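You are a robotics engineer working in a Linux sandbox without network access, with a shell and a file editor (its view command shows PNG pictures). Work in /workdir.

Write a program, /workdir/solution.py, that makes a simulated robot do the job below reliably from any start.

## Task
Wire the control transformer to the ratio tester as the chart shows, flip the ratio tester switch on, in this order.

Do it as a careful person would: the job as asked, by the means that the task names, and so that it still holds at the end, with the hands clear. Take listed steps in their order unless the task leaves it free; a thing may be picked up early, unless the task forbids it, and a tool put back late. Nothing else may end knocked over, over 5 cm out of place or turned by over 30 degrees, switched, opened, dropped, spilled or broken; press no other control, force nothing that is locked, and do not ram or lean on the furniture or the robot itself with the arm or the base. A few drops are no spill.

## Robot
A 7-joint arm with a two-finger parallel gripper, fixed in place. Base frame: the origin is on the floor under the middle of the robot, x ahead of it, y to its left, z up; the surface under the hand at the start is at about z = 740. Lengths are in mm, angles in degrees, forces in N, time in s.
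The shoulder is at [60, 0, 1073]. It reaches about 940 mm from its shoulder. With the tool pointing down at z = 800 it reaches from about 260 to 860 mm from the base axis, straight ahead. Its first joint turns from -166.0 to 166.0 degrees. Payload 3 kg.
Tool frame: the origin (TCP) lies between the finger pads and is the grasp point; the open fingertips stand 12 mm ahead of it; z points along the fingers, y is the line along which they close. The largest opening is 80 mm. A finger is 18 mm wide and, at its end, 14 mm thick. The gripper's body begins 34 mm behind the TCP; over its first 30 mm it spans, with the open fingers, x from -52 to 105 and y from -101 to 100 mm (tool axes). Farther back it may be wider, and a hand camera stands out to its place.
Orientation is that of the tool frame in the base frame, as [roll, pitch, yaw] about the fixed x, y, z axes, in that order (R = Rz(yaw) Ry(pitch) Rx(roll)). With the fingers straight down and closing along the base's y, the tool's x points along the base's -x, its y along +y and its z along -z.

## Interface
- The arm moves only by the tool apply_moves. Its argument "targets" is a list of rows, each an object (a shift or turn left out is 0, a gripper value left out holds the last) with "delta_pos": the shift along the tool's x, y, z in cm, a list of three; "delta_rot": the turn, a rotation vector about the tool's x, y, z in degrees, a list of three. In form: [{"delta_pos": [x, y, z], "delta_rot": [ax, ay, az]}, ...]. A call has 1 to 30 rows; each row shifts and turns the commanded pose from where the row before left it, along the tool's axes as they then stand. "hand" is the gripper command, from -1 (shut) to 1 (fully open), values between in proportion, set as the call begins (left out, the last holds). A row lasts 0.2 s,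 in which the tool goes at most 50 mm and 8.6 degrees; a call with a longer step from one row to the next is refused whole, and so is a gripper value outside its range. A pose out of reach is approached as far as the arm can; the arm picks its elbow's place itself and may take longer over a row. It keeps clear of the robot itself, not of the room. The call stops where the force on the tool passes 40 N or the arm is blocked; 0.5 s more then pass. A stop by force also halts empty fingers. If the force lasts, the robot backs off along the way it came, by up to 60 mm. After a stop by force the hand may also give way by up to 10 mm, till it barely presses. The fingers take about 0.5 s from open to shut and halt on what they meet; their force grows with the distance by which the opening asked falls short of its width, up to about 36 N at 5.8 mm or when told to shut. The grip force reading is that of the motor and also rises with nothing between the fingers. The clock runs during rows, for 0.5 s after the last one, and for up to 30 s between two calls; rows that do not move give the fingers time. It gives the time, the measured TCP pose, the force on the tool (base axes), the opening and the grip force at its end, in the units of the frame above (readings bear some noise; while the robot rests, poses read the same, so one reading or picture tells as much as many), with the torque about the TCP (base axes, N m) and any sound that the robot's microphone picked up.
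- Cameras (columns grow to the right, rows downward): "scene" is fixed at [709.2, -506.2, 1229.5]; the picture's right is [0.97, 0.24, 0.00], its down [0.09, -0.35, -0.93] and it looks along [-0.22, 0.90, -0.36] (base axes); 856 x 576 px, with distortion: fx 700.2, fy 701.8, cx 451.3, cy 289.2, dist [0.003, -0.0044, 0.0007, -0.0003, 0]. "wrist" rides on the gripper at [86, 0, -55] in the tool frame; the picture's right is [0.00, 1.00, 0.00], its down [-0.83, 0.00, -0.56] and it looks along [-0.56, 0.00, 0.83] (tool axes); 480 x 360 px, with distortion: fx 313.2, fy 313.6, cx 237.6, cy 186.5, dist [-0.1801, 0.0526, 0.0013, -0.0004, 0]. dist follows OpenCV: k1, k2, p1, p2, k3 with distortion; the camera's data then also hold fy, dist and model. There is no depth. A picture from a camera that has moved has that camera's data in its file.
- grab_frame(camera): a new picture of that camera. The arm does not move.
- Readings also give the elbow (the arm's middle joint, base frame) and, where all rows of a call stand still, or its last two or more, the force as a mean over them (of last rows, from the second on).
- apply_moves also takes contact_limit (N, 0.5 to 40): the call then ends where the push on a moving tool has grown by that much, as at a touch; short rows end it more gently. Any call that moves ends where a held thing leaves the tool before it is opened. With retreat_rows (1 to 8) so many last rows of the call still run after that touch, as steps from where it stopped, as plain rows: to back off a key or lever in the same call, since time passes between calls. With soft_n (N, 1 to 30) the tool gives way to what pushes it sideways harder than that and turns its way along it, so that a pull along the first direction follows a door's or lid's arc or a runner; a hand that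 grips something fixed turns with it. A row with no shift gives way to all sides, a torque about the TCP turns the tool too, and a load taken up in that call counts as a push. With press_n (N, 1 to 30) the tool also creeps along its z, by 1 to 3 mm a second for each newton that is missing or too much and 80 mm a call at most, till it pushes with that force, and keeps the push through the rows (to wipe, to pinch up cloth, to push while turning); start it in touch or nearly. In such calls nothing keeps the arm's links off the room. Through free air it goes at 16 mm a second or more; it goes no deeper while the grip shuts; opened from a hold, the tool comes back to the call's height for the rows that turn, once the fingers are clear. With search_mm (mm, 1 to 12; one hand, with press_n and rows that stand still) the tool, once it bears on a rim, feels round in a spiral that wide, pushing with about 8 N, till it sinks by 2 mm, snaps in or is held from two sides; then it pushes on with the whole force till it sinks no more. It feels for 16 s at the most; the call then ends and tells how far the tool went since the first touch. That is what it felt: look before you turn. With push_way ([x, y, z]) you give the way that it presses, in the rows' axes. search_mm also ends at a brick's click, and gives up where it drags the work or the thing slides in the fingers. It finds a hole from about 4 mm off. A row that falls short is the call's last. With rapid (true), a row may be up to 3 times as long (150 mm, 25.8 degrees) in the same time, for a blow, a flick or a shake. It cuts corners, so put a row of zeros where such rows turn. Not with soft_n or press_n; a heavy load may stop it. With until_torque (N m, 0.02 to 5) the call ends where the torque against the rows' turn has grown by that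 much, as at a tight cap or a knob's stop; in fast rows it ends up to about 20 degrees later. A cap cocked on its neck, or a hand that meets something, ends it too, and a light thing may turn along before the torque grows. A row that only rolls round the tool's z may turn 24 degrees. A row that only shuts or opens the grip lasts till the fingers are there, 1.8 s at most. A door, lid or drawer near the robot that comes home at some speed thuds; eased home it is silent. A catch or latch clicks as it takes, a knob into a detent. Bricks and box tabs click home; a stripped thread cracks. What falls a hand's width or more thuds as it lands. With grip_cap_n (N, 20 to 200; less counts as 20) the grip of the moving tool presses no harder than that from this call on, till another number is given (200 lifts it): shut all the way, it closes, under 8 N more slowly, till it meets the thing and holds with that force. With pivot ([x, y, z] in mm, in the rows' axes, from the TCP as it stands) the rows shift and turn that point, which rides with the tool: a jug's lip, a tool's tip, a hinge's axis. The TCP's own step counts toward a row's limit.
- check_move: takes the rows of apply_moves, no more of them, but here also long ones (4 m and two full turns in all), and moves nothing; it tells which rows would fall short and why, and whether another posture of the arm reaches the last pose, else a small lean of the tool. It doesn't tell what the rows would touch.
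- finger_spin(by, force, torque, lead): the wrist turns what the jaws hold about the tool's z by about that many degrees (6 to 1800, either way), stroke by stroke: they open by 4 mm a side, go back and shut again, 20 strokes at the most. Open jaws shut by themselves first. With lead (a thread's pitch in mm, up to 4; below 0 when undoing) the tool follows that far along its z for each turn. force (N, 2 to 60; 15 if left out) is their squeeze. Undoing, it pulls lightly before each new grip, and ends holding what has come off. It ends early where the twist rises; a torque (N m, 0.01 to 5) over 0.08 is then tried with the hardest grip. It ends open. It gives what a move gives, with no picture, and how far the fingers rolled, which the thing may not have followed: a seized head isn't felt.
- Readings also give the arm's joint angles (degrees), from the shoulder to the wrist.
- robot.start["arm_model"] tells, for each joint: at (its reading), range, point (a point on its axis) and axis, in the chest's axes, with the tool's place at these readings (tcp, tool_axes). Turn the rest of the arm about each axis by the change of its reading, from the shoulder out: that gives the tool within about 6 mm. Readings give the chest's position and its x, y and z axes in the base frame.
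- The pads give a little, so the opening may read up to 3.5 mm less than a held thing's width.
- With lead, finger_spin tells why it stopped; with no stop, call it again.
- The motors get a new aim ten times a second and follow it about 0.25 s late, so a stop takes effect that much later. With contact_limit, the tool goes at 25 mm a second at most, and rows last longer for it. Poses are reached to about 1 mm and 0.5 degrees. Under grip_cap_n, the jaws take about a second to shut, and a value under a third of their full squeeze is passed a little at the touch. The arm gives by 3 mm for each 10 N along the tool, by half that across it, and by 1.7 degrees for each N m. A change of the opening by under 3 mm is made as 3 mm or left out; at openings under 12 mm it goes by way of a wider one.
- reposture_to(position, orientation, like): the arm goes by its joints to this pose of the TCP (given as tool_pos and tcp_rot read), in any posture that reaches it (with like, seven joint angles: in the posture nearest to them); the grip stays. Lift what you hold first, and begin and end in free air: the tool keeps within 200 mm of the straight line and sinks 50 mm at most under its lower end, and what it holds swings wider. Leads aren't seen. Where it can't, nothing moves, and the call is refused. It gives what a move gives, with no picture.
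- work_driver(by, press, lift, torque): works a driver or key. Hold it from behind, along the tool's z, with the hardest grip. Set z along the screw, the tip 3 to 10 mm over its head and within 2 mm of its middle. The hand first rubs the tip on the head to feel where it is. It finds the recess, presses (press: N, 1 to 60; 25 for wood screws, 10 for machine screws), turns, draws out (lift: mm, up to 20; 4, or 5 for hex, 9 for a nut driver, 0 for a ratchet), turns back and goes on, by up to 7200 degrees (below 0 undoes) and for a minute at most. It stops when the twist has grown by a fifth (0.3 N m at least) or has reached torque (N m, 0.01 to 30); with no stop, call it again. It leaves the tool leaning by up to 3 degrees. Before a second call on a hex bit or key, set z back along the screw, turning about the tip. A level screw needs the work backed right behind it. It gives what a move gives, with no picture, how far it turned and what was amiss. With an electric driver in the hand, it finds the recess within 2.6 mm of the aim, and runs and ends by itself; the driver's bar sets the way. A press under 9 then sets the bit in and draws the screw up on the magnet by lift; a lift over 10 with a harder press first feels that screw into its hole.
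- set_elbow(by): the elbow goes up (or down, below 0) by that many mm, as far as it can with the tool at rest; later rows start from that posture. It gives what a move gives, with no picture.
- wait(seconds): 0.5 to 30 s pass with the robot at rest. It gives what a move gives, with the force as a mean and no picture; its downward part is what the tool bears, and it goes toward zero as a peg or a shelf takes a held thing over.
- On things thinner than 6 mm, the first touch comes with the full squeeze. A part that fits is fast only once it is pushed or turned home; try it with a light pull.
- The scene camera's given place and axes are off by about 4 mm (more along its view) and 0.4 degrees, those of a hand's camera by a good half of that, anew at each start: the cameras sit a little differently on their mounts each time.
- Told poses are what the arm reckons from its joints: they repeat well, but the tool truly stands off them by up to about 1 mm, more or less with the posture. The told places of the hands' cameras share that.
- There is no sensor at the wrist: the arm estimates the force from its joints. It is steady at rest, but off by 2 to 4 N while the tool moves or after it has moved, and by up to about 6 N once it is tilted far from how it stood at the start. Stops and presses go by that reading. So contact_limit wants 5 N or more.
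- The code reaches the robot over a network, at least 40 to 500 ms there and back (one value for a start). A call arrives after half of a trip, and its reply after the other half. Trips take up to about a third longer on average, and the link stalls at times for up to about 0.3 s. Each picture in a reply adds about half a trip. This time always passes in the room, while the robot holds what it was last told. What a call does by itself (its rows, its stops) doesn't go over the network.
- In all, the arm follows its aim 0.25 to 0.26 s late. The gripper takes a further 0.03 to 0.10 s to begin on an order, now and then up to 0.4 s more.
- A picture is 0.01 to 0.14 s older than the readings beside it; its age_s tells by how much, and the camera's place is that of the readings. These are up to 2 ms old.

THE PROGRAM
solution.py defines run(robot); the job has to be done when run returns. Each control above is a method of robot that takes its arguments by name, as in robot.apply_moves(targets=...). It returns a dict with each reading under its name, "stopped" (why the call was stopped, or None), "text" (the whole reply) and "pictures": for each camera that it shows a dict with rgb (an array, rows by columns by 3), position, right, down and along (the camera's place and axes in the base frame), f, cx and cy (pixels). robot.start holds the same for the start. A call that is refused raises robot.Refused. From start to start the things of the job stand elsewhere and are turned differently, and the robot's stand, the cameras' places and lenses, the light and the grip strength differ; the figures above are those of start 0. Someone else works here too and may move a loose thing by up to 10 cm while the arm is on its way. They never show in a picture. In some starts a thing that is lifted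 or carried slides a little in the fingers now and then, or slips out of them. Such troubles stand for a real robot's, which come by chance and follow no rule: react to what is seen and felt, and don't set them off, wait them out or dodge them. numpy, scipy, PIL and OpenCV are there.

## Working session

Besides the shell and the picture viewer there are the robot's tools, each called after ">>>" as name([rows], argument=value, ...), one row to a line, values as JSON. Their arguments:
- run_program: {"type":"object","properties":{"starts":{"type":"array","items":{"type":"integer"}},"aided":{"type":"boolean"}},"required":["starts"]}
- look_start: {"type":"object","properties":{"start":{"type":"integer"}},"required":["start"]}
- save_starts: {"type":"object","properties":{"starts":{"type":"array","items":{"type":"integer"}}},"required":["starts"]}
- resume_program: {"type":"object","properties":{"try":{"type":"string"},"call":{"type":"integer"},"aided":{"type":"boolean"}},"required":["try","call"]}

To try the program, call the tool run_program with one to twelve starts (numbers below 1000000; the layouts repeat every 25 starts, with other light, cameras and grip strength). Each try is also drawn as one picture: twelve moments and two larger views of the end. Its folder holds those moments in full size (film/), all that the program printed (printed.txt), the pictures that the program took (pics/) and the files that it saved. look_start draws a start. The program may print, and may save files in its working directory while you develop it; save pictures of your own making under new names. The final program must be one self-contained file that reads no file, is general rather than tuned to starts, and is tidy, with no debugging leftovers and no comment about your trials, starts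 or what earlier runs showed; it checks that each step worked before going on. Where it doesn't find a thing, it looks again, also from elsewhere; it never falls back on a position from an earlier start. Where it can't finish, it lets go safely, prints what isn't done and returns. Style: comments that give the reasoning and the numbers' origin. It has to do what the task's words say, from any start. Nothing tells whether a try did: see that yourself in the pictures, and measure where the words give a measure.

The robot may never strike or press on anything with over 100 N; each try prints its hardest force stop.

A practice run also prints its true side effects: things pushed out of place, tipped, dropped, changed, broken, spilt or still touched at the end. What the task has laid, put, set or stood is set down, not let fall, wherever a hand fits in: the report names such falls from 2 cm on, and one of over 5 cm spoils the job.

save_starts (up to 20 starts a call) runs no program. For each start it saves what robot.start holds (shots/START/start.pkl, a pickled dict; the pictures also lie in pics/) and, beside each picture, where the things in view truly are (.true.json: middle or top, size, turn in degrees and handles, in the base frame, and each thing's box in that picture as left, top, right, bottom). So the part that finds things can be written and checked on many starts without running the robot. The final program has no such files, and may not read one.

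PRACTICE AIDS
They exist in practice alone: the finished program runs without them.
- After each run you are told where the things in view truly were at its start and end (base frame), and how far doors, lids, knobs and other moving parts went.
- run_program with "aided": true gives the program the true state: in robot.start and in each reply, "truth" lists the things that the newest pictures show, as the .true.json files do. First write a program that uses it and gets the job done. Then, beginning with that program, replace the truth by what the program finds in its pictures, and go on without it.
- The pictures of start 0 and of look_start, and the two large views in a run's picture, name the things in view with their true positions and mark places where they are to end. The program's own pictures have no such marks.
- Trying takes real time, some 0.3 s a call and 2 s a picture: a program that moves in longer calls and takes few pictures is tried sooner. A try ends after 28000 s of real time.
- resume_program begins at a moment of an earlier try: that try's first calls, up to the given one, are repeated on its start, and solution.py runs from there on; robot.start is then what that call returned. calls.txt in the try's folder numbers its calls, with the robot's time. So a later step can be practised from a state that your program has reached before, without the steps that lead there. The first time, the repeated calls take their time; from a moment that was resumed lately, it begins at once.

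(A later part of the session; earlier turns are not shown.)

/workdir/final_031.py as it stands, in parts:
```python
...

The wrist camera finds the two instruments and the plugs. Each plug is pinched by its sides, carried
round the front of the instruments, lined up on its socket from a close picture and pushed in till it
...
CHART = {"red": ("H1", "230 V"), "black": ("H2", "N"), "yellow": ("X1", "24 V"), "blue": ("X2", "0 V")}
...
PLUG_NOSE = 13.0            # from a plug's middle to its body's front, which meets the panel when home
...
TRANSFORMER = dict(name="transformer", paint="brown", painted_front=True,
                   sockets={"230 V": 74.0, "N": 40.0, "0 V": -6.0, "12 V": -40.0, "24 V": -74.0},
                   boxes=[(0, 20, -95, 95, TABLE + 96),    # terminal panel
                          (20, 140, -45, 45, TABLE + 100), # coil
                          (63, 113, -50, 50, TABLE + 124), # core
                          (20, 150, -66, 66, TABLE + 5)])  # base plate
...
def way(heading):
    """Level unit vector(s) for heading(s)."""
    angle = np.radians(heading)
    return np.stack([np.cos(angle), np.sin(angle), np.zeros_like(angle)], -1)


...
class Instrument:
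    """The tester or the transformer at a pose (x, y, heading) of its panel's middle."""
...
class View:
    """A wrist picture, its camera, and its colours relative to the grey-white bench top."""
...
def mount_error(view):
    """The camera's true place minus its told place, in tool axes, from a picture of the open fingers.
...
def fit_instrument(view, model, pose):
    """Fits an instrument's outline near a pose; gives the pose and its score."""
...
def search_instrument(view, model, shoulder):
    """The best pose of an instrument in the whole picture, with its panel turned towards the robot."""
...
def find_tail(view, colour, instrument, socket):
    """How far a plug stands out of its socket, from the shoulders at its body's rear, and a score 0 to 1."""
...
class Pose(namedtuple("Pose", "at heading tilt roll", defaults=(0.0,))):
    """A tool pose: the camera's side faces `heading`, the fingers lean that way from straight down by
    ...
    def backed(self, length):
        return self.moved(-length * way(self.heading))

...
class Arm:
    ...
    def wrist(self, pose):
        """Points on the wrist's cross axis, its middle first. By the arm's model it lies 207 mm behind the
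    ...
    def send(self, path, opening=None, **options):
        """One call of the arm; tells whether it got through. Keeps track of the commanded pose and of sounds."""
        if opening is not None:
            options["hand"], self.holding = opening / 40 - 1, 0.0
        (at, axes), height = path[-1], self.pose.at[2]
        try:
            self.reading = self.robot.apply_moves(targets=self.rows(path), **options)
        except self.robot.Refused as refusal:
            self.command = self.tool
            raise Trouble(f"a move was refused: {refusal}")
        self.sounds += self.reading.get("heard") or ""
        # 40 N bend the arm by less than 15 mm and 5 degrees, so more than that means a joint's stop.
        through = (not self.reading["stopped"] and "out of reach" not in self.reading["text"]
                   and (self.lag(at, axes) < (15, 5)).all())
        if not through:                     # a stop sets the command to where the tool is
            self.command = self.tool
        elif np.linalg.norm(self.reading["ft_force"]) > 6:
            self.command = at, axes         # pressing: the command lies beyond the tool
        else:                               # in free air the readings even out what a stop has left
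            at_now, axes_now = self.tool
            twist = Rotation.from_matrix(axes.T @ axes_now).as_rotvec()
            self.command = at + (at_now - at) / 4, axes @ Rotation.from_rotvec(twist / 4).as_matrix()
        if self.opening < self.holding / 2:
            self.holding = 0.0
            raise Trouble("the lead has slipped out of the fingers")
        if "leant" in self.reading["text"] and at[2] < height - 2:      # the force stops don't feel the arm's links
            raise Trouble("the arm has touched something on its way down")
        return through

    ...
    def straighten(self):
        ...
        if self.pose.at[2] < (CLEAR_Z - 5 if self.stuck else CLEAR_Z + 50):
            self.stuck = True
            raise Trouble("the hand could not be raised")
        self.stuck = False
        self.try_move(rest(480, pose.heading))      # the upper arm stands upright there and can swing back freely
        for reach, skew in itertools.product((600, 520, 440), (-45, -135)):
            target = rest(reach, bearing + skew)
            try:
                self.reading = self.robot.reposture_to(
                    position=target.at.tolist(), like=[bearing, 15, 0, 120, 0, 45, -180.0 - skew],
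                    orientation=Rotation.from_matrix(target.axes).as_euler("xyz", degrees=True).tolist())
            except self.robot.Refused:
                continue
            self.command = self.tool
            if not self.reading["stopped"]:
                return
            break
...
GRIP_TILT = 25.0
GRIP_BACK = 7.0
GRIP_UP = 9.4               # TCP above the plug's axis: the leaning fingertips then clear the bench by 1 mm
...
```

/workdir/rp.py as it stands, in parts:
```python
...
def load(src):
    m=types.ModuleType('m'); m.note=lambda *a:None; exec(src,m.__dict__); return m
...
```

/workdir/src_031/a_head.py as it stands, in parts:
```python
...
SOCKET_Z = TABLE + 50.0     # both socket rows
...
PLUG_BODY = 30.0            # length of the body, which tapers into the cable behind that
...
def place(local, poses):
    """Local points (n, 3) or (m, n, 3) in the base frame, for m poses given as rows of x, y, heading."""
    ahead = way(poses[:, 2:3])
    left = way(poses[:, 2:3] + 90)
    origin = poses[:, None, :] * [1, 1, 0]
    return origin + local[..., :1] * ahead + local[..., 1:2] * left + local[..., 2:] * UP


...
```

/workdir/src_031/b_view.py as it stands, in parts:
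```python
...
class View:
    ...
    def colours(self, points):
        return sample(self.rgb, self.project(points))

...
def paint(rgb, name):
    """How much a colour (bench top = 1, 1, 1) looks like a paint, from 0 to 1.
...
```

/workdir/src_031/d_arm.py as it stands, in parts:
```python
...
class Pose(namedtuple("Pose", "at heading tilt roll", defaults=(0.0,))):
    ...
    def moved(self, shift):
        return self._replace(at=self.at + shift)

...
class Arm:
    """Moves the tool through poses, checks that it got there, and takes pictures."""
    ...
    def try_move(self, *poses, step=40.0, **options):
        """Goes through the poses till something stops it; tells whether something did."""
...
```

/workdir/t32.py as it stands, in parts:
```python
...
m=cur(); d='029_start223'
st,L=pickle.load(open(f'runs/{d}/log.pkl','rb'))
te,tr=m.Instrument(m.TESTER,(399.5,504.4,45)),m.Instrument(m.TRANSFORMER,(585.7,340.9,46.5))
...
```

View /workdir/v/p.png

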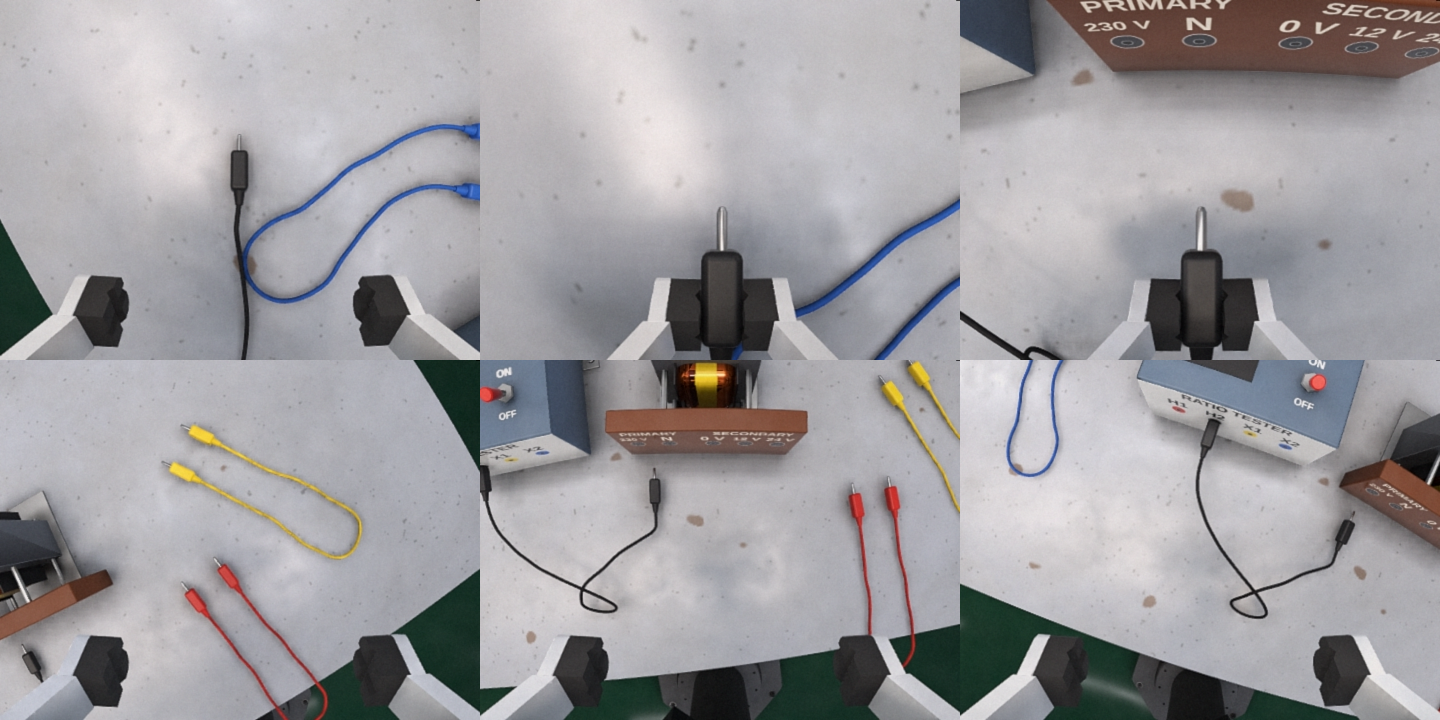

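```bash
cd /workdir && cat > solution.py <<'E'
import pickle
def run(robot):
    s = robot.start
    print([s[k] for k in ("tool_pos", "tcp_rot", "ft_force", "width")], s["stopped"], s.get("heard"))
    pickle.dump((s, robot.grab_frame(camera="wrist")), open("one.pkl", "wb"))
E
```

```text
(no output)
```

>>> resume_program(try="033_start412", call=136)

```text
start 412: the program ran to its end; ended at 202 s after 1 calls; force stops 0; side effects: ratio black lead b is still touched; picture: runs/034_start412/film.png
truly, at the start (base frame, mm): red test lead middle [477.0, 90.0, 742.0]; red plug middle [548.0, 208.0, 746.0], turned -41.0 degrees; red plug middle [586.0, 175.0, 746.0], turned -41.0 degrees; black test lead middle [-84.0, 694.0, 742.0]; black plug middle [46.0, 740.0, 746.0], turned -81.0 degrees; black plug middle [54.0, 691.0, 746.0], turned -81.0 degrees; yellow test lead middle [683.0, 117.0, 742.0]; yellow plug middle [696.0, 254.0, 746.0], turned -16.0 degrees; yellow plug middle [744.0, 241.0, 746.0], turned -16.0 degrees; blue test lead middle [138.0, 732.0, 742.0]; blue plug middle [236.0, 831.0, 746.0], turned -80.0 degrees; blue plug middle [245.0, 781.0, 746.0], turned -80.0 degrees; ratio tester switch middle [396.0, 566.0, 862.0], turned to -25.0 degrees (shut -25.0, open 25.0)
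truly, at the end (base frame, mm): red test lead middle [477.0, 90.0, 742.0]; black test lead middle [304.0, 426.0, 782.0]; black plug middle [305.0, 581.0, 790.0], turned -45.0 degrees; black plug middle [438.0, 404.0, 793.0], turned -142.0 degrees; blue test lead middle [138.0, 732.0, 742.0]; blue plug middle [236.0, 831.0, 746.0], turned -80.0 degrees; blue plug middle [245.0, 781.0, 746.0], turned -80.0 degrees; ratio tester switch middle [396.0, 566.0, 862.0], turned to -25.0 degrees (shut -25.0, open 25.0); control transformer middle [546.0, 434.0, 802.0], turned -53.0 degrees
truly, parts that move: ratio tester switch turns from -25 (shut) to 25 (open) degrees: -25 at the start, -25 to -25 on the way, -25 at the end
[[431.8, 399.6, 798.8], [179.7, -24.8, 36.9], [-1.7, 0.0, 2.1], 12.9] None None
```

>>> resume_program(try="033_start412", call=137)

```text
start 412: the program ran to its end; ended at 204 s after 1 calls; force stops 0; side effects: ratio black lead b is still touched; picture: runs/035_start412/film.png
truly, at the start (base frame, mm): red test lead middle [477.0, 90.0, 742.0]; red plug middle [548.0, 208.0, 746.0], turned -41.0 degrees; red plug middle [586.0, 175.0, 746.0], turned -41.0 degrees; black test lead middle [-84.0, 694.0, 742.0]; black plug middle [46.0, 740.0, 746.0], turned -81.0 degrees; black plug middle [54.0, 691.0, 746.0], turned -81.0 degrees; yellow test lead middle [683.0, 117.0, 742.0]; yellow plug middle [696.0, 254.0, 746.0], turned -16.0 degrees; yellow plug middle [744.0, 241.0, 746.0], turned -16.0 degrees; blue test lead middle [138.0, 732.0, 742.0]; blue plug middle [236.0, 831.0, 746.0], turned -80.0 degrees; blue plug middle [245.0, 781.0, 746.0], turned -80.0 degrees; ratio tester switch middle [396.0,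 566.0, 862.0], turned to -25.0 degrees (shut -25.0, open 25.0)
truly, at the end (base frame, mm): red test lead middle [477.0, 90.0, 742.0]; black test lead middle [305.0, 426.0, 780.0]; black plug middle [305.0, 581.0, 790.0], turned -45.0 degrees; black plug middle [441.0, 406.0, 793.0], turned -142.0 degrees; blue test lead middle [138.0, 732.0, 742.0]; blue plug middle [236.0, 831.0, 746.0], turned -80.0 degrees; blue plug middle [245.0, 781.0, 746.0], turned -80.0 degrees; ratio tester switch middle [396.0, 566.0, 862.0], turned to -25.0 degrees (shut -25.0, open 25.0); control transformer middle [546.0, 434.0, 802.0], turned -53.0 degrees
truly, parts that move: ratio tester switch turns from -25 (shut) to 25 (open) degrees: -25 at the start, -25 to -25 on the way, -25 at the end
[[434.9, 401.6, 798.5], [179.6, -24.5, 37.1], [-1.5, -0.4, 1.3], 12.9] stopped in row 7: the force on the tool changed by as much as was asked; the commanded pose now lies on the row's line, as far along as the tool got None
```

>>> resume_program(try="033_start412", call=139)

```text
start 412: the program ran to its end; ended at 206 s after 1 calls; force stops 0; side effects: ratio black lead b is still touched; picture: runs/036_start412/film.png
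truly, at the start (base frame, mm): red test lead middle [477.0, 90.0, 742.0]; red plug middle [548.0, 208.0, 746.0], turned -41.0 degrees; red plug middle [586.0, 175.0, 746.0], turned -41.0 degrees; black test lead middle [-84.0, 694.0, 742.0]; black plug middle [46.0, 740.0, 746.0], turned -81.0 degrees; black plug middle [54.0, 691.0, 746.0], turned -81.0 degrees; yellow test lead middle [683.0, 117.0, 742.0]; yellow plug middle [696.0, 254.0, 746.0], turned -16.0 degrees; yellow plug middle [744.0, 241.0, 746.0], turned -16.0 degrees; blue test lead middle [138.0, 732.0, 742.0]; blue plug middle [236.0, 831.0, 746.0], turned -80.0 degrees; blue plug middle [245.0, 781.0, 746.0], turned -80.0 degrees; ratio tester switch middle [396.0, 566.0, 862.0], turned to -25.0 degrees (shut -25.0, open 25.0)
truly, at the end (base frame, mm): red test lead middle [477.0, 90.0, 742.0]; black test lead middle [307.0, 426.0, 780.0]; black plug middle [305.0, 581.0, 790.0], turned -45.0 degrees; black plug middle [443.0, 408.0, 797.0], turned -144.0 degrees; blue test lead middle [138.0, 732.0, 742.0]; blue plug middle [236.0, 831.0, 746.0], turned -80.0 degrees; blue plug middle [245.0, 781.0, 746.0], turned -80.0 degrees; ratio tester switch middle [396.0, 566.0, 862.0], turned to -25.0 degrees (shut -25.0, open 25.0); control transformer middle [546.0, 434.0, 802.0], turned -53.0 degrees
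truly, parts that move: ratio tester switch turns from -25 (shut) to 25 (open) degrees: -25 at the start, -25 to -25 on the way, -25 at the end
[[437.5, 402.9, 802.2], [-179.8, -25.3, 36.4], [-8.3, -5.2, 5.0], 12.9] None None
```

>>> resume_program(try="033_start412", call=142)

```text
start 412: the program ran to its end; ended at 211 s after 1 calls; force stops 0; side effects: ratio black lead b is still touched; picture: runs/037_start412/film.png
truly, at the start (base frame, mm): red test lead middle [477.0, 90.0, 742.0]; red plug middle [548.0, 208.0, 746.0], turned -41.0 degrees; red plug middle [586.0, 175.0, 746.0], turned -41.0 degrees; black test lead middle [-84.0, 694.0, 742.0]; black plug middle [46.0, 740.0, 746.0], turned -81.0 degrees; black plug middle [54.0, 691.0, 746.0], turned -81.0 degrees; yellow test lead middle [683.0, 117.0, 742.0]; yellow plug middle [696.0, 254.0, 746.0], turned -16.0 degrees; yellow plug middle [744.0, 241.0, 746.0], turned -16.0 degrees; blue test lead middle [138.0, 732.0, 742.0]; blue plug middle [236.0, 831.0, 746.0], turned -80.0 degrees; blue plug middle [245.0, 781.0, 746.0], turned -80.0 degrees; ratio tester switch middle [396.0, 566.0, 862.0], turned to -25.0 degrees (shut -25.0, open 25.0)
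truly, at the end (base frame, mm): red test lead middle [477.0, 90.0, 742.0]; black test lead middle [307.0, 426.0, 780.0]; black plug middle [305.0, 581.0, 790.0], turned -45.0 degrees; black plug middle [444.0, 408.0, 796.0], turned -146.0 degrees; yellow test lead middle [683.0, 117.0, 742.0]; blue test lead middle [138.0, 732.0, 742.0]; blue plug middle [236.0, 831.0, 746.0], turned -80.0 degrees; blue plug middle [245.0, 781.0, 746.0], turned -80.0 degrees; ratio tester switch middle [396.0, 566.0, 862.0], turned to -25.0 degrees (shut -25.0, open 25.0); control transformer middle [546.0, 434.0, 802.0], turned -53.0 degrees
truly, parts that move: ratio tester switch turns from -25 (shut) to 25 (open) degrees: -25 at the start, -25 to -25 on the way, -25 at the end
[[438.8, 404.0, 801.6], [-179.5, -25.2, 35.8], [-2.5, 0.2, 0.4], 12.9] None None
```

```bash
cd /workdir && cp final_031.py solution.py && python - <<'E'
import cv2,glob,pickle,numpy as np
ims=[]
for f in sorted(glob.glob('runs/03[4-7]_start412/one.pkl')):
    s,p=pickle.load(open(f,'rb')); ims.append(cv2.resize(p['pictures']['wrist']['rgb'][...,::-1],None,fx=1.5,fy=1.5,interpolation=cv2.INTER_CUBIC))
cv2.imwrite('v/p.png',np.vstack([np.hstack(ims[:2]),np.hstack(ims[2:])]))
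E
```

```text
(no output)
```

View /workdir/v/p.png

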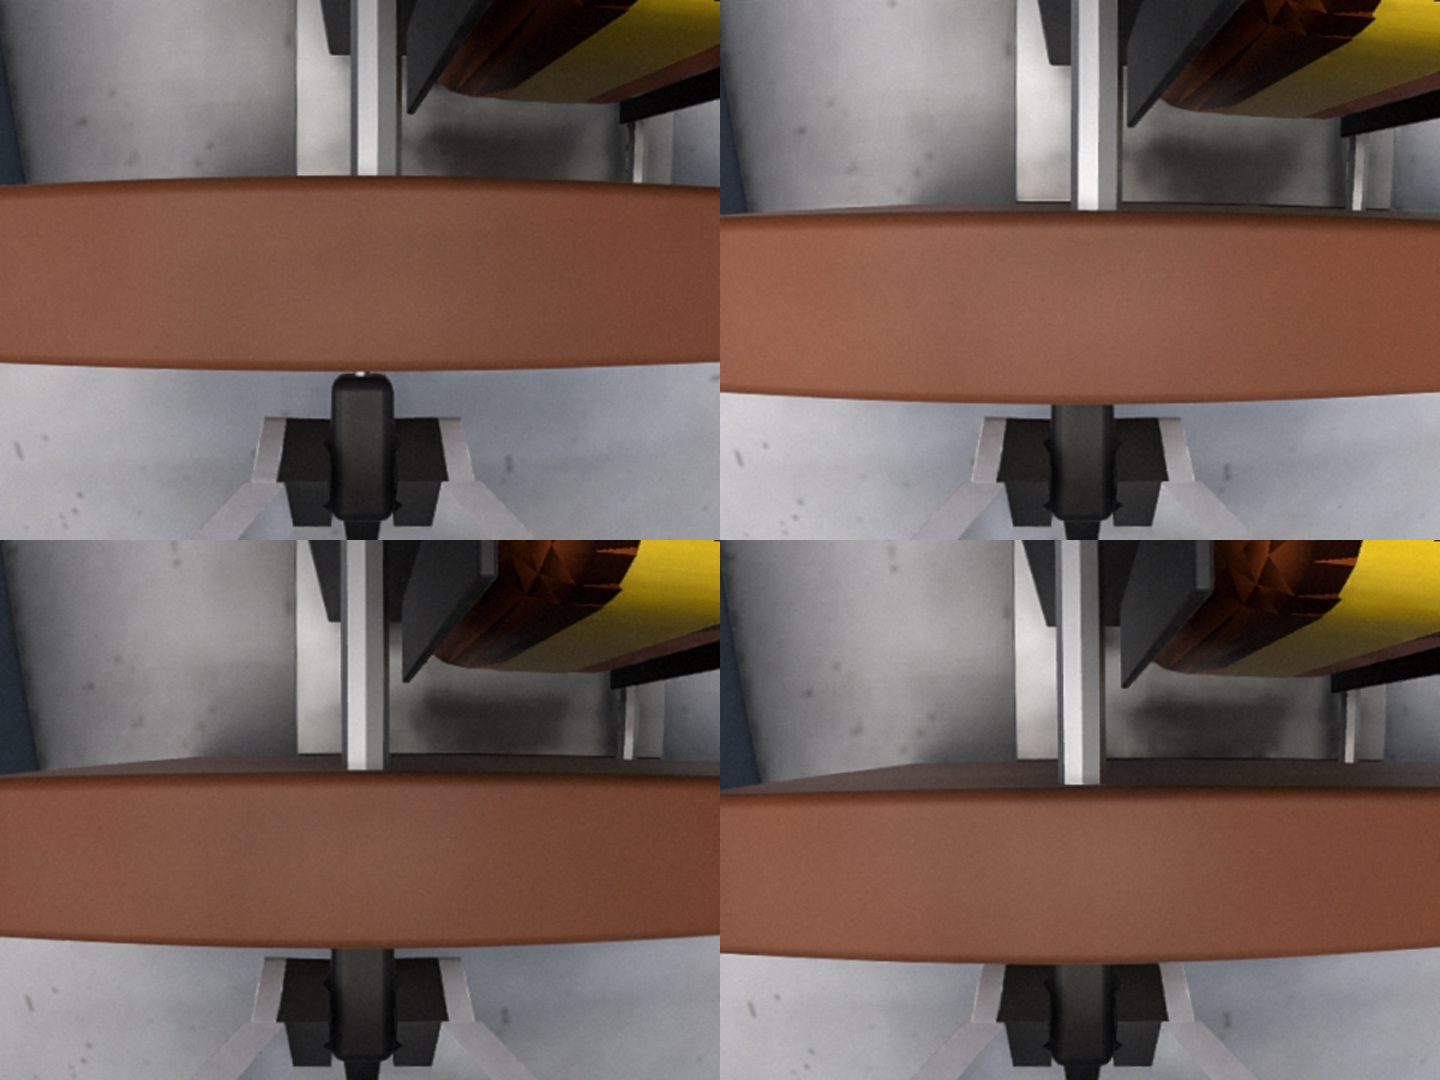

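```bash
cd /workdir && cmp solution.py final_031.py; cat > t33.py <<'E'
import glob,re,numpy as np
seqs=[]
for f in sorted(glob.glob('runs/0*/notes.txt')):
    if int(f[5:8])<12: continue
    cur=None
    for l in open(f):
        w=l.split()
        if len(w)<2: continue
        if w[1]=='sockets': cur=dict(f=f[5:-10],s=' '.join(w[2:4]),probe=[],push=[]); seqs.append(cur)
        elif w[1]=='tails': cur=None
        elif cur and w[1]=='probe':
            v=[float(x) for x in re.findall(r'-?\d+\.?\d*',l.split('probe')[1])]; cur['probe'].append((v[0],v[1],v[2],round(np.hypot(v[3],v[4]),1),v[5]))
        elif cur and w[1]=='push':
            v=[float(x) for x in re.findall(r'-?\d+\.?\d*',l.split('push')[1])]; cur['push'].append((v[0],v[1],v[2],'snap' in l))
seqs=[s for s in seqs if s['probe']]
print(len(seqs))
ok=[s for s in seqs if s['push'] and s['push'][-1][3]]
print('snapped',len(ok))
P=np.array([s['probe'][-1] for s in ok]); print('probe gap pct',np.percentile(P[:,2],[0,5,50,95,99,100]),'force',np.percentile(P[:,3],[0,5,50,95,100]))
print('first push gap',np.percentile([s['push'][0][1] for s in ok],[0,5,50,95,99,100]),'force',np.percentile([s['push'][0][2] for s in ok],[0,5,50,95,100]))
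print('last push gap',np.percentile([s['push'][-1][1] for s in ok],[0,5,50,95,99,100]))
for s in seqs:
    g=[p[0] for p in s['push']]
    if len(s['probe'])>1 or not s['push'] or not s['push'][-1][3] or g.count(1)>1:
        print(s['f'],s['s'],s['probe'],[(int(a),round(b,1),int(c),'S' if d else '') for a,b,c,d in s['push']])
E
python t33.py
```

```text
470
snapped 469
probe gap pct [ 7.78    8.394   9.31   10.09   10.4396 11.14  ] force [ 0.4  2.1  4.7  7.5 11. ]
first push gap [ 2.17    3.236   4.66    6.17    7.3516 10.5   ] force [-32.4  -17.3  -12.    -7.94  -4.9 ]
last push gap [-2.29   -0.862   0.44    1.656   2.0728  3.04  ]
016_start8 H1 845.00 [(0.0, 0.0, 9.32, np.float64(6.7), -1.9)] [(1, 6.8, -20, ''), (-2, 6.6, -28, ''), (-4, 6.4, -33, ''), (1, 5.4, -15, ''), (-2, 4.4, -18, ''), (-4, 3.3, -21, ''), (-6, -0.3, -17, 'S')]
016_start8 N 845.00 [(0.0, 0.0, 9.18, np.float64(5.7), 1.1)] [(1, 5.9, -17, ''), (-2, 5.0, -24, ''), (-4, 4.6, -30, ''), (1, 4.8, -12, ''), (-2, 3.6, -18, ''), (-4, 1.6, -18, ''), (-6, -0.8, -20, 'S')]
017_start61 X2 845.00 [(0.0, 0.0, 12.11, np.float64(1.4), 3.5), (0.0, 2.2, 9.42, np.float64(5.2), 0.5)] [(1, 4.3, -12, ''), (-2, 2.1, -13, ''), (-4, 0.4, -13, 'S')]
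020_start58 H1 845.00 [(0.0, 0.0, 8.99, np.float64(5.4), 1.3)] [(1, 6.2, -18, ''), (-2, 5.2, -25, ''), (-4, 4.9, -27, ''), (-6, 3.8, -32, ''), (1, 4.1, -12, ''), (-2, 3.3, -18, ''), (-4, 0.4, -15, 'S')]
020_start58 X2 845.00 [(0.0, 0.0, 14.7, np.float64(0.4), 3.0), (0.0, 2.2, 8.48, np.float64(3.4), 1.4)] [(1, 5.2, -14, ''), (-2, 2.2, -13, 'S')]
020_start58 H2 845.00 [(0.0, 0.0, 13.54, np.float64(1.8), 1.6), (0.0, 2.2, 9.16, np.float64(6.3), 2.2)] [(1, 5.6, -17, ''), (-2, 5.1, -24, ''), (-4, 4.9, -28, ''), (-6, 5.0, -35, ''), (1, 5.1, -12, ''), (-2, 2.6, -13, ''), (-4, 0.2, -13, 'S')]
020_start96 H1 845.00 [(0.0, 0.0, 13.57, np.float64(2.4), -2.0), (0.0, 2.2, 10.46, np.float64(8.3), -3.5)] [(1, 7.8, -25, ''), (-2, 7.5, -29, ''), (-4, 3.3, -23, ''), (-6, 0.5, -24, 'S')]
021_start123 N 845.00 [(0.0, 0.0, 10.37, np.float64(7.9), 3.7)] [(1, 9.2, -22, ''), (-2, 9.1, -32, ''), (1, 6.8, -17, ''), (-2, 4.7, -19, ''), (-4, 2.5, -20, 'S')]
021_start83 0 V [(0.0, 0.0, 14.67, np.float64(1.4), -0.9), (0.0, 2.2, 10.79, np.float64(0.6), -0.6)] [(1, 10.5, -32, ''), (1, 8.9, -26, ''), (-2, 8.4, -32, ''), (1, 3.1, -7, ''), (-2, 1.3, -10, ''), (-4, -0.5, -10, 'S')]
025_start100 0 V [(0.0, 0.0, 12.95, np.float64(2.9), -1.3), (0.0, 2.2, 13.02, np.float64(2.2), -1.2), (0.0, -2.2, 9.87, np.float64(6.9), 1.5)] [(1, 7.1, -22, ''), (-2, 6.9, -28, ''), (-4, 6.7, -35, ''), (1, 5.5, -15, ''), (-2, 4.7, -20, ''), (-4, 4.2, -26, ''), (-6, 3.2, -29, ''), (-8, -1.2, -24, 'S')]
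025_start100 H2 845.00 [(0.0, 0.0, 9.7, np.float64(8.6), 0.9)] [(1, 6.1, -17, ''), (-2, 4.8, -22, ''), (-4, 4.0, -27, ''), (-6, 3.3, -32, ''), (1, 3.6, -10, ''), (-2, 3.6, -17, ''), (-4, 3.2, -25, ''), (-6, 1.2, -24, ''), (-8, -1.0, -24, 'S')]
025_start108 0 V [(0.0, 0.0, 9.6, np.float64(6.8), 0.6)] [(1, 7.9, -26, ''), (-2, 7.8, -35, ''), (1, 4.2, -9, ''), (-2, 2.9, -15, ''), (-4, 1.7, -19, ''), (-6, 0.6, -20, ''), (-8, -1.6, -22, 'S')]
025_start113 H1 845.00 [(0.0, 0.0, 13.63, np.float64(2.1), -1.2), (0.0, 2.2, 9.74, np.float64(3.8), 3.4)] [(1, 6.2, -15, ''), (-2, 4.8, -19, ''), (-4, 2.8, -17, ''), (-6, 0.2, -17, 'S')]
025_start118 X1 845.00 [(0.0, 0.0, 12.32, np.float64(2.3), 1.2), (0.0, 2.2, 9.35, np.float64(3.5), -2.0)] [(1, 4.3, -10, ''), (-2, 2.1, -12, ''), (-4, -0.5, -13, 'S')]
025_start148 X2 845.00 [(0.0, 0.0, 13.13, np.float64(2.4), 1.8), (0.0, 2.2, 13.2, np.float64(11.5), 2.0), (0.0, -2.2, 13.27, np.float64(1.2), 0.6), (2.2, 1.0, 13.27, np.float64(1.5), 0.5), (-2.2, -1.0, 13.2, np.float64(0.3), 0.2), (-2.2, 1.0, 13.2, np.float64(0.9), 0.8), (2.2, -1.0, 13.41, np.float64(1.5), 0.7), (0.0, 4.4, 9.45, np.float64(5.2), 1.7)] [(1, 7.0, -20, ''), (-2, 6.9, -26, ''), (-4, 6.8, -31, ''), (1, 4.9, -10, ''), (-2, 3.6, -15, ''), (-4, 2.9, -17, ''), (-6, 0.5, -16, ''), (-8, -1.1, -18, 'S')]
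026_start130 H1 845.00 [(0.0, 0.0, 9.22, np.float64(2.8), 5.1)] [(1, 5.6, -10, ''), (-2, 3.8, -16, ''), (-4, 3.2, -18, ''), (-6, 3.0, -22, ''), (-8, 3.0, -30, ''), (1, 2.4, -3, ''), (-2, 2.3, -10, ''), (-4, 0.0, -11, 'S')]
026_start134 H2 845.00 [(0.0, 0.0, 12.84, np.float64(2.5), 1.1), (0.0, 2.2, 12.91, np.float64(2.2), 1.4), (0.0, -2.2, 9.52, np.float64(5.5), 0.5)] [(1, 7.0, -24, ''), (-2, 6.7, -30, ''), (1, 5.0, -14, ''), (-2, 3.7, -19, ''), (-4, 2.6, -25, ''), (-6, 1.2, -27, ''), (-8, -2.3, -20, 'S')]
026_start141 H1 845.00 [(0.0, 0.0, 13.66, np.float64(2.7), 0.4), (0.0, 2.2, 10.55, np.float64(9.4), 3.3)] [(1, 9.6, -26, ''), (-2, 6.2, -24, ''), (-4, 6.1, -27, ''), (-6, 0.2, -19, ''), (-8, -0.5, -23, ''), (-10, -2.5, -23, '')]
026_start145 H2 845.00 [(0.0, 0.0, 13.17, np.float64(2.3), 1.7), (0.0, 2.2, 9.28, np.float64(5.2), 1.4)] [(1, 6.0, -13, ''), (-2, 2.9, -16, ''), (-4, 2.1, -16, ''), (-6, 0.4, -18, 'S')]
028_start207 X1 845.00 [(0.0, 0.0, 9.94, np.float64(6.1), 3.3)] [(1, 8.2, -23, ''), (-2, 8.1, -32, ''), (1, 4.3, -12, ''), (-2, 3.8, -16, ''), (-4, 1.3, -16, ''), (-6, -0.8, -18, 'S')]
```

```bash
cd /workdir && grep -h -E 'push 1 10\.5' runs/021_start83/notes.txt; grep -h -E 'push -2 9\.[01]' runs/021_start123/notes.txt;  grep -h -E 'push -2 8\.[01]' runs/028_start207/notes.txt; grep -h -E 'push -2 7\.[78]' runs/025_start108/notes.txt
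cp final_031.py solution.py; cat >> solution.py <<'E'


def run(robot):
    arm = Arm(robot)
    pose = arm.pose
    for d in (0, 3, -3, 0, 4, -4, 0):
        arm.try_move(pose.moved(pose.frame @ [0, d, 0]), step=2)
        print(d, np.round((arm.pose.at - pose.at) @ pose.frame, 1), np.round(arm.reading["ft_force"] @ pose.frame, 1), arm.opening)
E
sed -n 1,32p src/d_arm.py
```

```text
[280|401s] push 1 10.50 [-32.4   5.7   6.6] False  12.50
[517|931s] push -2 9.09 [-32.3  -1.5   8.3] False  12.50
[410|586s] push -2 8.10 [-32.   -2.1   7.5] False  12.40
[272|467s] push -2 7.76 [-35.6   2.3   5.6] False  12.20


# ---------------------------------------------------------------------------------------------------
# The arm
# ---------------------------------------------------------------------------------------------------

class Pose(namedtuple("Pose", "at heading tilt roll", defaults=(0.0,))):
    """A tool pose: the camera's side faces `heading`, the fingers lean that way from straight down by
    `tilt`, and the whole is rolled about the heading by `roll` (above 0 lifts the hand's left end)."""

    @property
    def frame(self):
        """Columns: ahead, left and up, rolled."""
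        return turn(UP, self.heading) @ turn((1, 0, 0), self.roll)

    @property
    def axes(self):
        return self.frame @ turn((0, 1, 0), -self.tilt) @ np.diag([1.0, -1.0, -1.0])

    def moved(self, shift):
        return self._replace(at=self.at + shift)

    def backed(self, length):
        return self.moved(-length * way(self.heading))

    def raised(self, z):
        return self._replace(at=at_height(self.at, max(z, self.at[2])))


@functools.cache
def hand_points(opening):
    """Points on the gripper's skin in tool axes, from its given sizes and its outline in pictures."""
```

>>> resume_program(try="033_start412", call=142)

```text
start 412: the program ran to its end; ended at 218 s after 7 calls; force stops 0; side effects: ratio black lead b is still touched; picture: runs/038_start412/film.png
truly, at the start (base frame, mm): red test lead middle [477.0, 90.0, 742.0]; red plug middle [548.0, 208.0, 746.0], turned -41.0 degrees; red plug middle [586.0, 175.0, 746.0], turned -41.0 degrees; black test lead middle [-84.0, 694.0, 742.0]; black plug middle [46.0, 740.0, 746.0], turned -81.0 degrees; black plug middle [54.0, 691.0, 746.0], turned -81.0 degrees; yellow test lead middle [683.0, 117.0, 742.0]; yellow plug middle [696.0, 254.0, 746.0], turned -16.0 degrees; yellow plug middle [744.0, 241.0, 746.0], turned -16.0 degrees; blue test lead middle [138.0, 732.0, 742.0]; blue plug middle [236.0, 831.0, 746.0], turned -80.0 degrees; blue plug middle [245.0, 781.0, 746.0], turned -80.0 degrees; ratio tester switch middle [396.0, 566.0, 862.0], turned to -25.0 degrees (shut -25.0, open 25.0)
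truly, at the end (base frame, mm): red test lead middle [477.0, 90.0, 742.0]; black test lead middle [307.0, 426.0, 780.0]; black plug middle [305.0, 581.0, 790.0], turned -45.0 degrees; black plug middle [444.0, 408.0, 796.0], turned -146.0 degrees; yellow test lead middle [683.0, 117.0, 742.0]; blue test lead middle [138.0, 732.0, 742.0]; blue plug middle [236.0, 831.0, 746.0], turned -80.0 degrees; blue plug middle [245.0, 781.0, 746.0], turned -80.0 degrees; ratio tester switch middle [396.0, 566.0, 862.0], turned to -25.0 degrees (shut -25.0, open 25.0); control transformer middle [546.0, 434.0, 802.0], turned -53.0 degrees
truly, parts that move: ratio tester switch turns from -25 (shut) to 25 (open) degrees: -25 at the start, -25 to -25 on the way, -25 at the end
0 [0. 0. 0.] [-1.5  1.6  0.2] 12.9
3 [-0.   0.3  0.1] [-2.6 -5.1 -0.2] 12.9
-3 [-0.1 -0.2  0. ] [-1.7  4.1  1.1] 12.9
0 [-0.1 -0.   0. ] [-0.5  1.2  0.8] 12.9
4 [-0.1  0.4 -0. ] [-0.1 -5.4  1.7] 12.9
-4 [-0.2 -0.4  0. ] [-0.4  7.3  0.1] 12.9
0 [-0.1 -0.   0. ] [ 0.4  1.3 -0. ] 12.9
```

```bash
cd /workdir && cp final_031.py solution.py; cat >> solution.py <<'E'


def run(robot):
    arm = Arm(robot)
    pose = arm.pose
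    mouth = np.array([GRIP_BACK + PLUG_NOSE + 9, 0, -GRIP_UP]) @ Pose(None, 0, GRIP_TILT).axes
    for d in (0, 4, 8, 12, 0, -4, -8):
        p = pose._replace(tilt=pose.tilt + d)
        p = p.moved((pose.axes - p.axes) @ mouth)
        done = (arm.pose.at - pose.at) @ way(pose.heading)
        arm.try_move(p.backed(-done - 6), step=2)
        print(d, np.round((arm.pose.at - pose.at) @ pose.frame, 1), np.round(arm.reading["ft_force"] @ pose.frame, 1), arm.opening, arm.sounds)
        if "snap" in arm.sounds: break
E
```

```text
(no output)
```

>>> resume_program(try="033_start412", call=142)

```text
start 412: the program ran to its end; ended at 222 s after 7 calls; force stops 0; side effects: ratio black lead b is still touched; picture: runs/039_start412/film.png
truly, at the start (base frame, mm): red test lead middle [477.0, 90.0, 742.0]; red plug middle [548.0, 208.0, 746.0], turned -41.0 degrees; red plug middle [586.0, 175.0, 746.0], turned -41.0 degrees; black test lead middle [-84.0, 694.0, 742.0]; black plug middle [46.0, 740.0, 746.0], turned -81.0 degrees; black plug middle [54.0, 691.0, 746.0], turned -81.0 degrees; yellow test lead middle [683.0, 117.0, 742.0]; yellow plug middle [696.0, 254.0, 746.0], turned -16.0 degrees; yellow plug middle [744.0, 241.0, 746.0], turned -16.0 degrees; blue test lead middle [138.0, 732.0, 742.0]; blue plug middle [236.0, 831.0, 746.0], turned -80.0 degrees; blue plug middle [245.0, 781.0, 746.0], turned -80.0 degrees; ratio tester switch middle [396.0, 566.0, 862.0], turned to -25.0 degrees (shut -25.0, open 25.0)
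truly, at the end (base frame, mm): red test lead middle [477.0, 90.0, 742.0]; black test lead middle [307.0, 427.0, 776.0]; black plug middle [305.0, 581.0, 790.0], turned -45.0 degrees; black plug middle [446.0, 410.0, 792.0], turned -146.0 degrees; yellow test lead middle [683.0, 117.0, 742.0]; blue test lead middle [138.0, 732.0, 742.0]; blue plug middle [236.0, 831.0, 746.0], turned -80.0 degrees; blue plug middle [245.0, 781.0, 746.0], turned -80.0 degrees; ratio tester switch middle [396.0, 566.0, 862.0], turned to -25.0 degrees (shut -25.0, open 25.0); control transformer middle [546.0, 434.0, 802.0], turned -53.0 degrees
truly, parts that move: ratio tester switch turns from -25 (shut) to 25 (open) degrees: -25 at the start, -25 to -25 on the way, -25 at the end
0 [ 0.1 -0.1  0.3] [-19.7   0.7   4.4] 12.9 
4 [-0.2 -0.3 -1.8] [-16.3   1.    3.5] 12.9 
8 [-0.1 -0.2 -3.7] [-11.8   1.1   2. ] 12.9 
12 [ 1.6 -0.2 -6.3] [-7.2  1.9 -0.7] 12.9 
0 [ 2.2 -0.2 -5.6] [-12.2   2.1 -10.2] 12.9 
-4 [ 2.3 -0.1 -5.7] [-14.    3.8 -13.9] 12.9 
-8 [ 2.4 -0.2 -5.7] [-17.5   2.7 -16.5] 12.9
```

>>> resume_program(try="021_start83", call=281)

```text
start 83: the program ran to its end; ended at 412 s after 7 calls; force stops 0; side effects: ratio blue lead b is still touched; picture: runs/040_start83/film.png
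truly, at the start (base frame, mm): red test lead middle [546.0, 152.0, 742.0]; red plug middle [574.0, 287.0, 746.0], turned -22.0 degrees; red plug middle [621.0, 268.0, 746.0], turned -22.0 degrees; black test lead middle [220.0, 700.0, 742.0]; black plug middle [268.0, 829.0, 746.0], turned -31.0 degrees; black plug middle [311.0, 803.0, 746.0], turned -31.0 degrees; yellow test lead middle [747.0, 164.0, 742.0]; yellow plug middle [818.0, 282.0, 746.0], turned -41.0 degrees; yellow plug middle [855.0, 249.0, 746.0], turned -41.0 degrees; blue test lead middle [337.0, 615.0, 742.0]; blue plug middle [362.0, 745.0, 746.0], turned -11.0 degrees; blue plug middle [411.0, 735.0, 746.0], turned -11.0 degrees; ratio tester switch middle [502.0, 531.0, 862.0], turned to -25.0 degrees (shut -25.0, open 25.0)
truly, at the end (base frame, mm): red test lead middle [423.0, 436.0, 768.0]; red plug middle [581.0, 443.0, 790.0], turned -46.0 degrees; red plug middle [383.0, 573.0, 790.0], turned -44.0 degrees; black test lead middle [220.0, 700.0, 742.0]; black plug middle [268.0, 829.0, 746.0], turned -31.0 degrees; black plug middle [311.0, 803.0, 746.0], turned -31.0 degrees; yellow test lead middle [747.0, 164.0, 742.0]; blue test lead middle [509.0, 361.0, 774.0]; blue plug middle [468.0, 489.0, 790.0], turned -44.0 degrees; blue plug middle [635.0, 384.0, 791.0], turned -45.0 degrees; ratio tester switch middle [502.0, 531.0, 862.0], turned to -25.0 degrees (shut -25.0, open 25.0); control transformer middle [697.0, 453.0, 802.0], turned -45.0 degrees
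truly, parts that move: ratio tester switch turns from -25 (shut) to 25 (open) degrees: -25 at the start, -25 to -25 on the way, -25 at the end
0 [0.  0.  0.1] [-19.9   3.7   5.9] 12.5 
4 [ 0.2 -0.2 -1.8] [-17.7   3.3   3.8] 12.5 
8 [ 1.8 -0.  -4.4] [-10.8   1.8   2.2] 12.5 
12 [ 3.5 -0.3 -6.5] [-10.3   2.9   1.9] 12.5 
0 [ 4.9  0.1 -4.8] [-12.7   0.5  -6. ] 12.5 
-4 [ 5.4  0.1 -4.6] [-17.2   2.   -7.9] 12.2 
-8 [ 5.4  0.1 -4.6] [-4.2 -0.6 -5.6] 12.2
```

>>> resume_program(try="025_start108", call=273)

```text
start 108: the program ran to its end; ended at 479 s after 7 calls; force stops 0; side effects: ratio blue lead b is still touched; picture: runs/041_start108/film.png
truly, at the start (base frame, mm): red test lead middle [546.0, 152.0, 742.0]; red plug middle [574.0, 287.0, 746.0], turned -22.0 degrees; red plug middle [621.0, 268.0, 746.0], turned -22.0 degrees; black test lead middle [220.0, 699.0, 742.0]; black plug middle [269.0, 829.0, 746.0], turned -31.0 degrees; black plug middle [312.0, 803.0, 746.0], turned -31.0 degrees; yellow test lead middle [747.0, 164.0, 742.0]; yellow plug middle [818.0, 282.0, 746.0], turned -41.0 degrees; yellow plug middle [856.0, 249.0, 746.0], turned -41.0 degrees; blue test lead middle [337.0, 614.0, 742.0]; blue plug middle [362.0, 744.0, 746.0], turned -11.0 degrees; blue plug middle [411.0, 735.0, 746.0], turned -11.0 degrees; ratio tester switch middle [502.0, 531.0, 862.0], turned to -25.0 degrees (shut -25.0, open 25.0)
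truly, at the end (base frame, mm): red test lead middle [423.0, 437.0, 768.0]; red plug middle [582.0, 444.0, 790.0], turned -46.0 degrees; red plug middle [383.0, 574.0, 790.0], turned -45.0 degrees; black test lead middle [220.0, 699.0, 742.0]; black plug middle [269.0, 829.0, 746.0], turned -31.0 degrees; black plug middle [312.0, 803.0, 746.0], turned -31.0 degrees; yellow test lead middle [747.0, 164.0, 742.0]; blue test lead middle [503.0, 361.0, 773.0]; blue plug middle [468.0, 489.0, 790.0], turned -44.0 degrees; blue plug middle [636.0, 384.0, 791.0], turned -45.0 degrees; ratio tester switch middle [502.0, 531.0, 862.0], turned to -25.0 degrees (shut -25.0, open 25.0); control transformer middle [697.0, 453.0, 802.0], turned -45.0 degrees
truly, parts that move: ratio tester switch turns from -25 (shut) to 25 (open) degrees: -25 at the start, -25 to -25 on the way, -25 at the end
0 [0. 0. 0.] [-19.4   0.3  -0.4] 12.2 
4 [ 1.5 -0.1 -2.2] [-13.2  -1.1  -1.2] 12.2 
8 [ 2.5 -0.1 -4.3] [-12.4  -0.6   1. ] 12.2 
12 [ 2.4 -0.  -5.9] [-15.5   0.8   3.7] 12.2 
0 [ 4.1  0.  -2.5] [-13.    0.5  -5.2] 12.2 
-4 [ 4.7  0.1 -2.6] [-18.7   1.8  -5.5] 12.2 
-8 [ 5.4 -0.1 -2.7] [-19.6   0.7  -9.1] 12.2
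```

```bash
cd /workdir && cp final_031.py solution.py && cat > t34.py <<'E'
import glob,pickle,re,json,numpy as np,cv2
from final_031 import *
def tool(o): return np.array(o['tool_pos'],float),Rotation.from_euler('xyz',o['tcp_rot'],degrees=True).as_matrix()
res={c:[] for c in CHART}
for d in sorted(glob.glob('runs/02[015]_*')):
    st,L=pickle.load(open(d+'/log.pkl','rb'))
    N=open(d+'/notes.txt').read().splitlines()
    v=[float(x) for x in re.findall(r'-?\d+\.?\d*',[l for l in N if 'instruments' in l][0].split('instruments')[1])]
    tl=[int(l[1:].split('|')[0]) for l in N if ' tails ' in l]
    if len(tl)<2: continue
    G=[i for i,(n,k,o) in enumerate(L,1) if n=='grab_frame']
    def view(i,me,w):
        o=next((o for n,k,o in L[:i][::-1] if n in('apply_moves','reposture_to') and 'tool_pos' in o),st)
        return View(L[i-1][2]['pictures']['wrist'],tool(o),80,me,w)
    v0=view(G[0],np.zeros(3),None); me=mount_error(v0)
    k=G.index(tl[-1]); w=view(G[k-3],me,v0.white).white
    vf=view(G[k-2],me,w); vt=view(G[k],me,vf.white)
    T=Instrument(TRANSFORMER,fit_instrument(vf,TRANSFORMER,np.array(v[3:]))[0])
    for c in CHART:
        a=find_tail(vf,c,T,CHART[c][1]); b=find_tail(vt,c,T,CHART[c][1]); res[c].append((a[0]-b[0],a[1],b[0],b[1]))
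np.set_printoptions(precision=2,suppress=True)
for c in res: r=np.array(res[c]); print(c,len(r),'min',r.min(0),'max',r.max(0))
fs=sorted(glob.glob('runs/033_start412/pics/*wrist.png'))
V=[]
for f in (fs[-5],fs[-3]):
    p=json.load(open(f[:-3]+'json')); p['rgb']=cv2.imread(f)[...,::-1]
    cam=np.array([p['right'],p['down'],p['along']]).T; ax=cam@np.array([[0,1,0],[-.83,0,-.56],[-.56,0,.83]])
    V.append(View(p,(np.array(p['position'])-ax@[86,0,-55],ax),80,np.zeros(3),None))
T=Instrument(TRANSFORMER,search_instrument(V[0],TRANSFORMER,np.array([60,0,1073.]))[0])
for c in CHART: print('412',c,[np.array(find_tail(v,c,T,CHART[c][1])) for v in V])
E
python t34.py
```

```text
Traceback (most recent call last):
  File "/workdir/t34.py", line 6, in <module>
    st,L=pickle.load(open(d+'/log.pkl','rb'))
                     ~~~~^^^^^^^^^^^^^^^^^^^
FileNotFoundError: [Errno 2] No such file or directory: 'runs/020_start52/log.pkl'
```

```bash
cd /workdir && sed -i "s#for d in sorted(glob.glob('runs/02\[015\]_\*')):#for d in sorted(f[:-8] for f in glob.glob('runs/02[0156]_*/log.pkl')):#" t34.py && python t34.py; df -h /workdir | tail -1
```

```text
red 23 min [-0.48  0.9   0.45  0.93] max [3.03 0.94 4.94 0.98]
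black 23 min [11.34  0.41  0.13  0.81] max [14.87  0.69  3.48  0.98]
yellow 23 min [-0.48  0.9   0.37  0.93] max [2.77 0.93 5.   0.95]
blue 23 min [ 0.15  0.93 -0.47  0.92] max [3.13 0.95 3.19 0.98]
412 red [array([3.67, 0.93]), array([6.38, 0.97])]
412 black [array([15.  ,  0.37]), array([15.  ,  0.72])]
412 yellow [array([3.71, 0.92]), array([6.38, 0.95])]
412 blue [array([2.74, 0.94]), array([5.42, 0.95])]
/dev/vda        252G  4.1G   78G   5% /
```

```bash
cd /workdir && sed -e '/^np.set_printoptions/,$d' t34.py > t35.py && cat >> t35.py <<'E'
    offsets=np.arange(-90,91)/2; f,l=np.meshgrid(offsets,offsets,indexing='ij')
    rear=np.stack([f-PLUG_BODY,l+40,np.full(f.shape,SOCKET_Z)],-1)
    rgb=vf.colours(place(rear.reshape(-1,3),T.pose[None]).reshape(rear.shape))
    res.setdefault('im',[]).append(np.vstack([np.clip(rgb[...,::-1]*190,0,255),np.repeat(paint(rgb,'black')[...,None],3,-1)*255]))
    if len(res['im'])==7: break
cv2.imwrite('v/p.png',np.hstack(res['im']))
E
python t35.py
```

```text
[ WARN:0@1.291] global loadsave.cpp:1063 imwrite_ Unsupported depth image for selected encoder is fallbacked to CV_8U.
```

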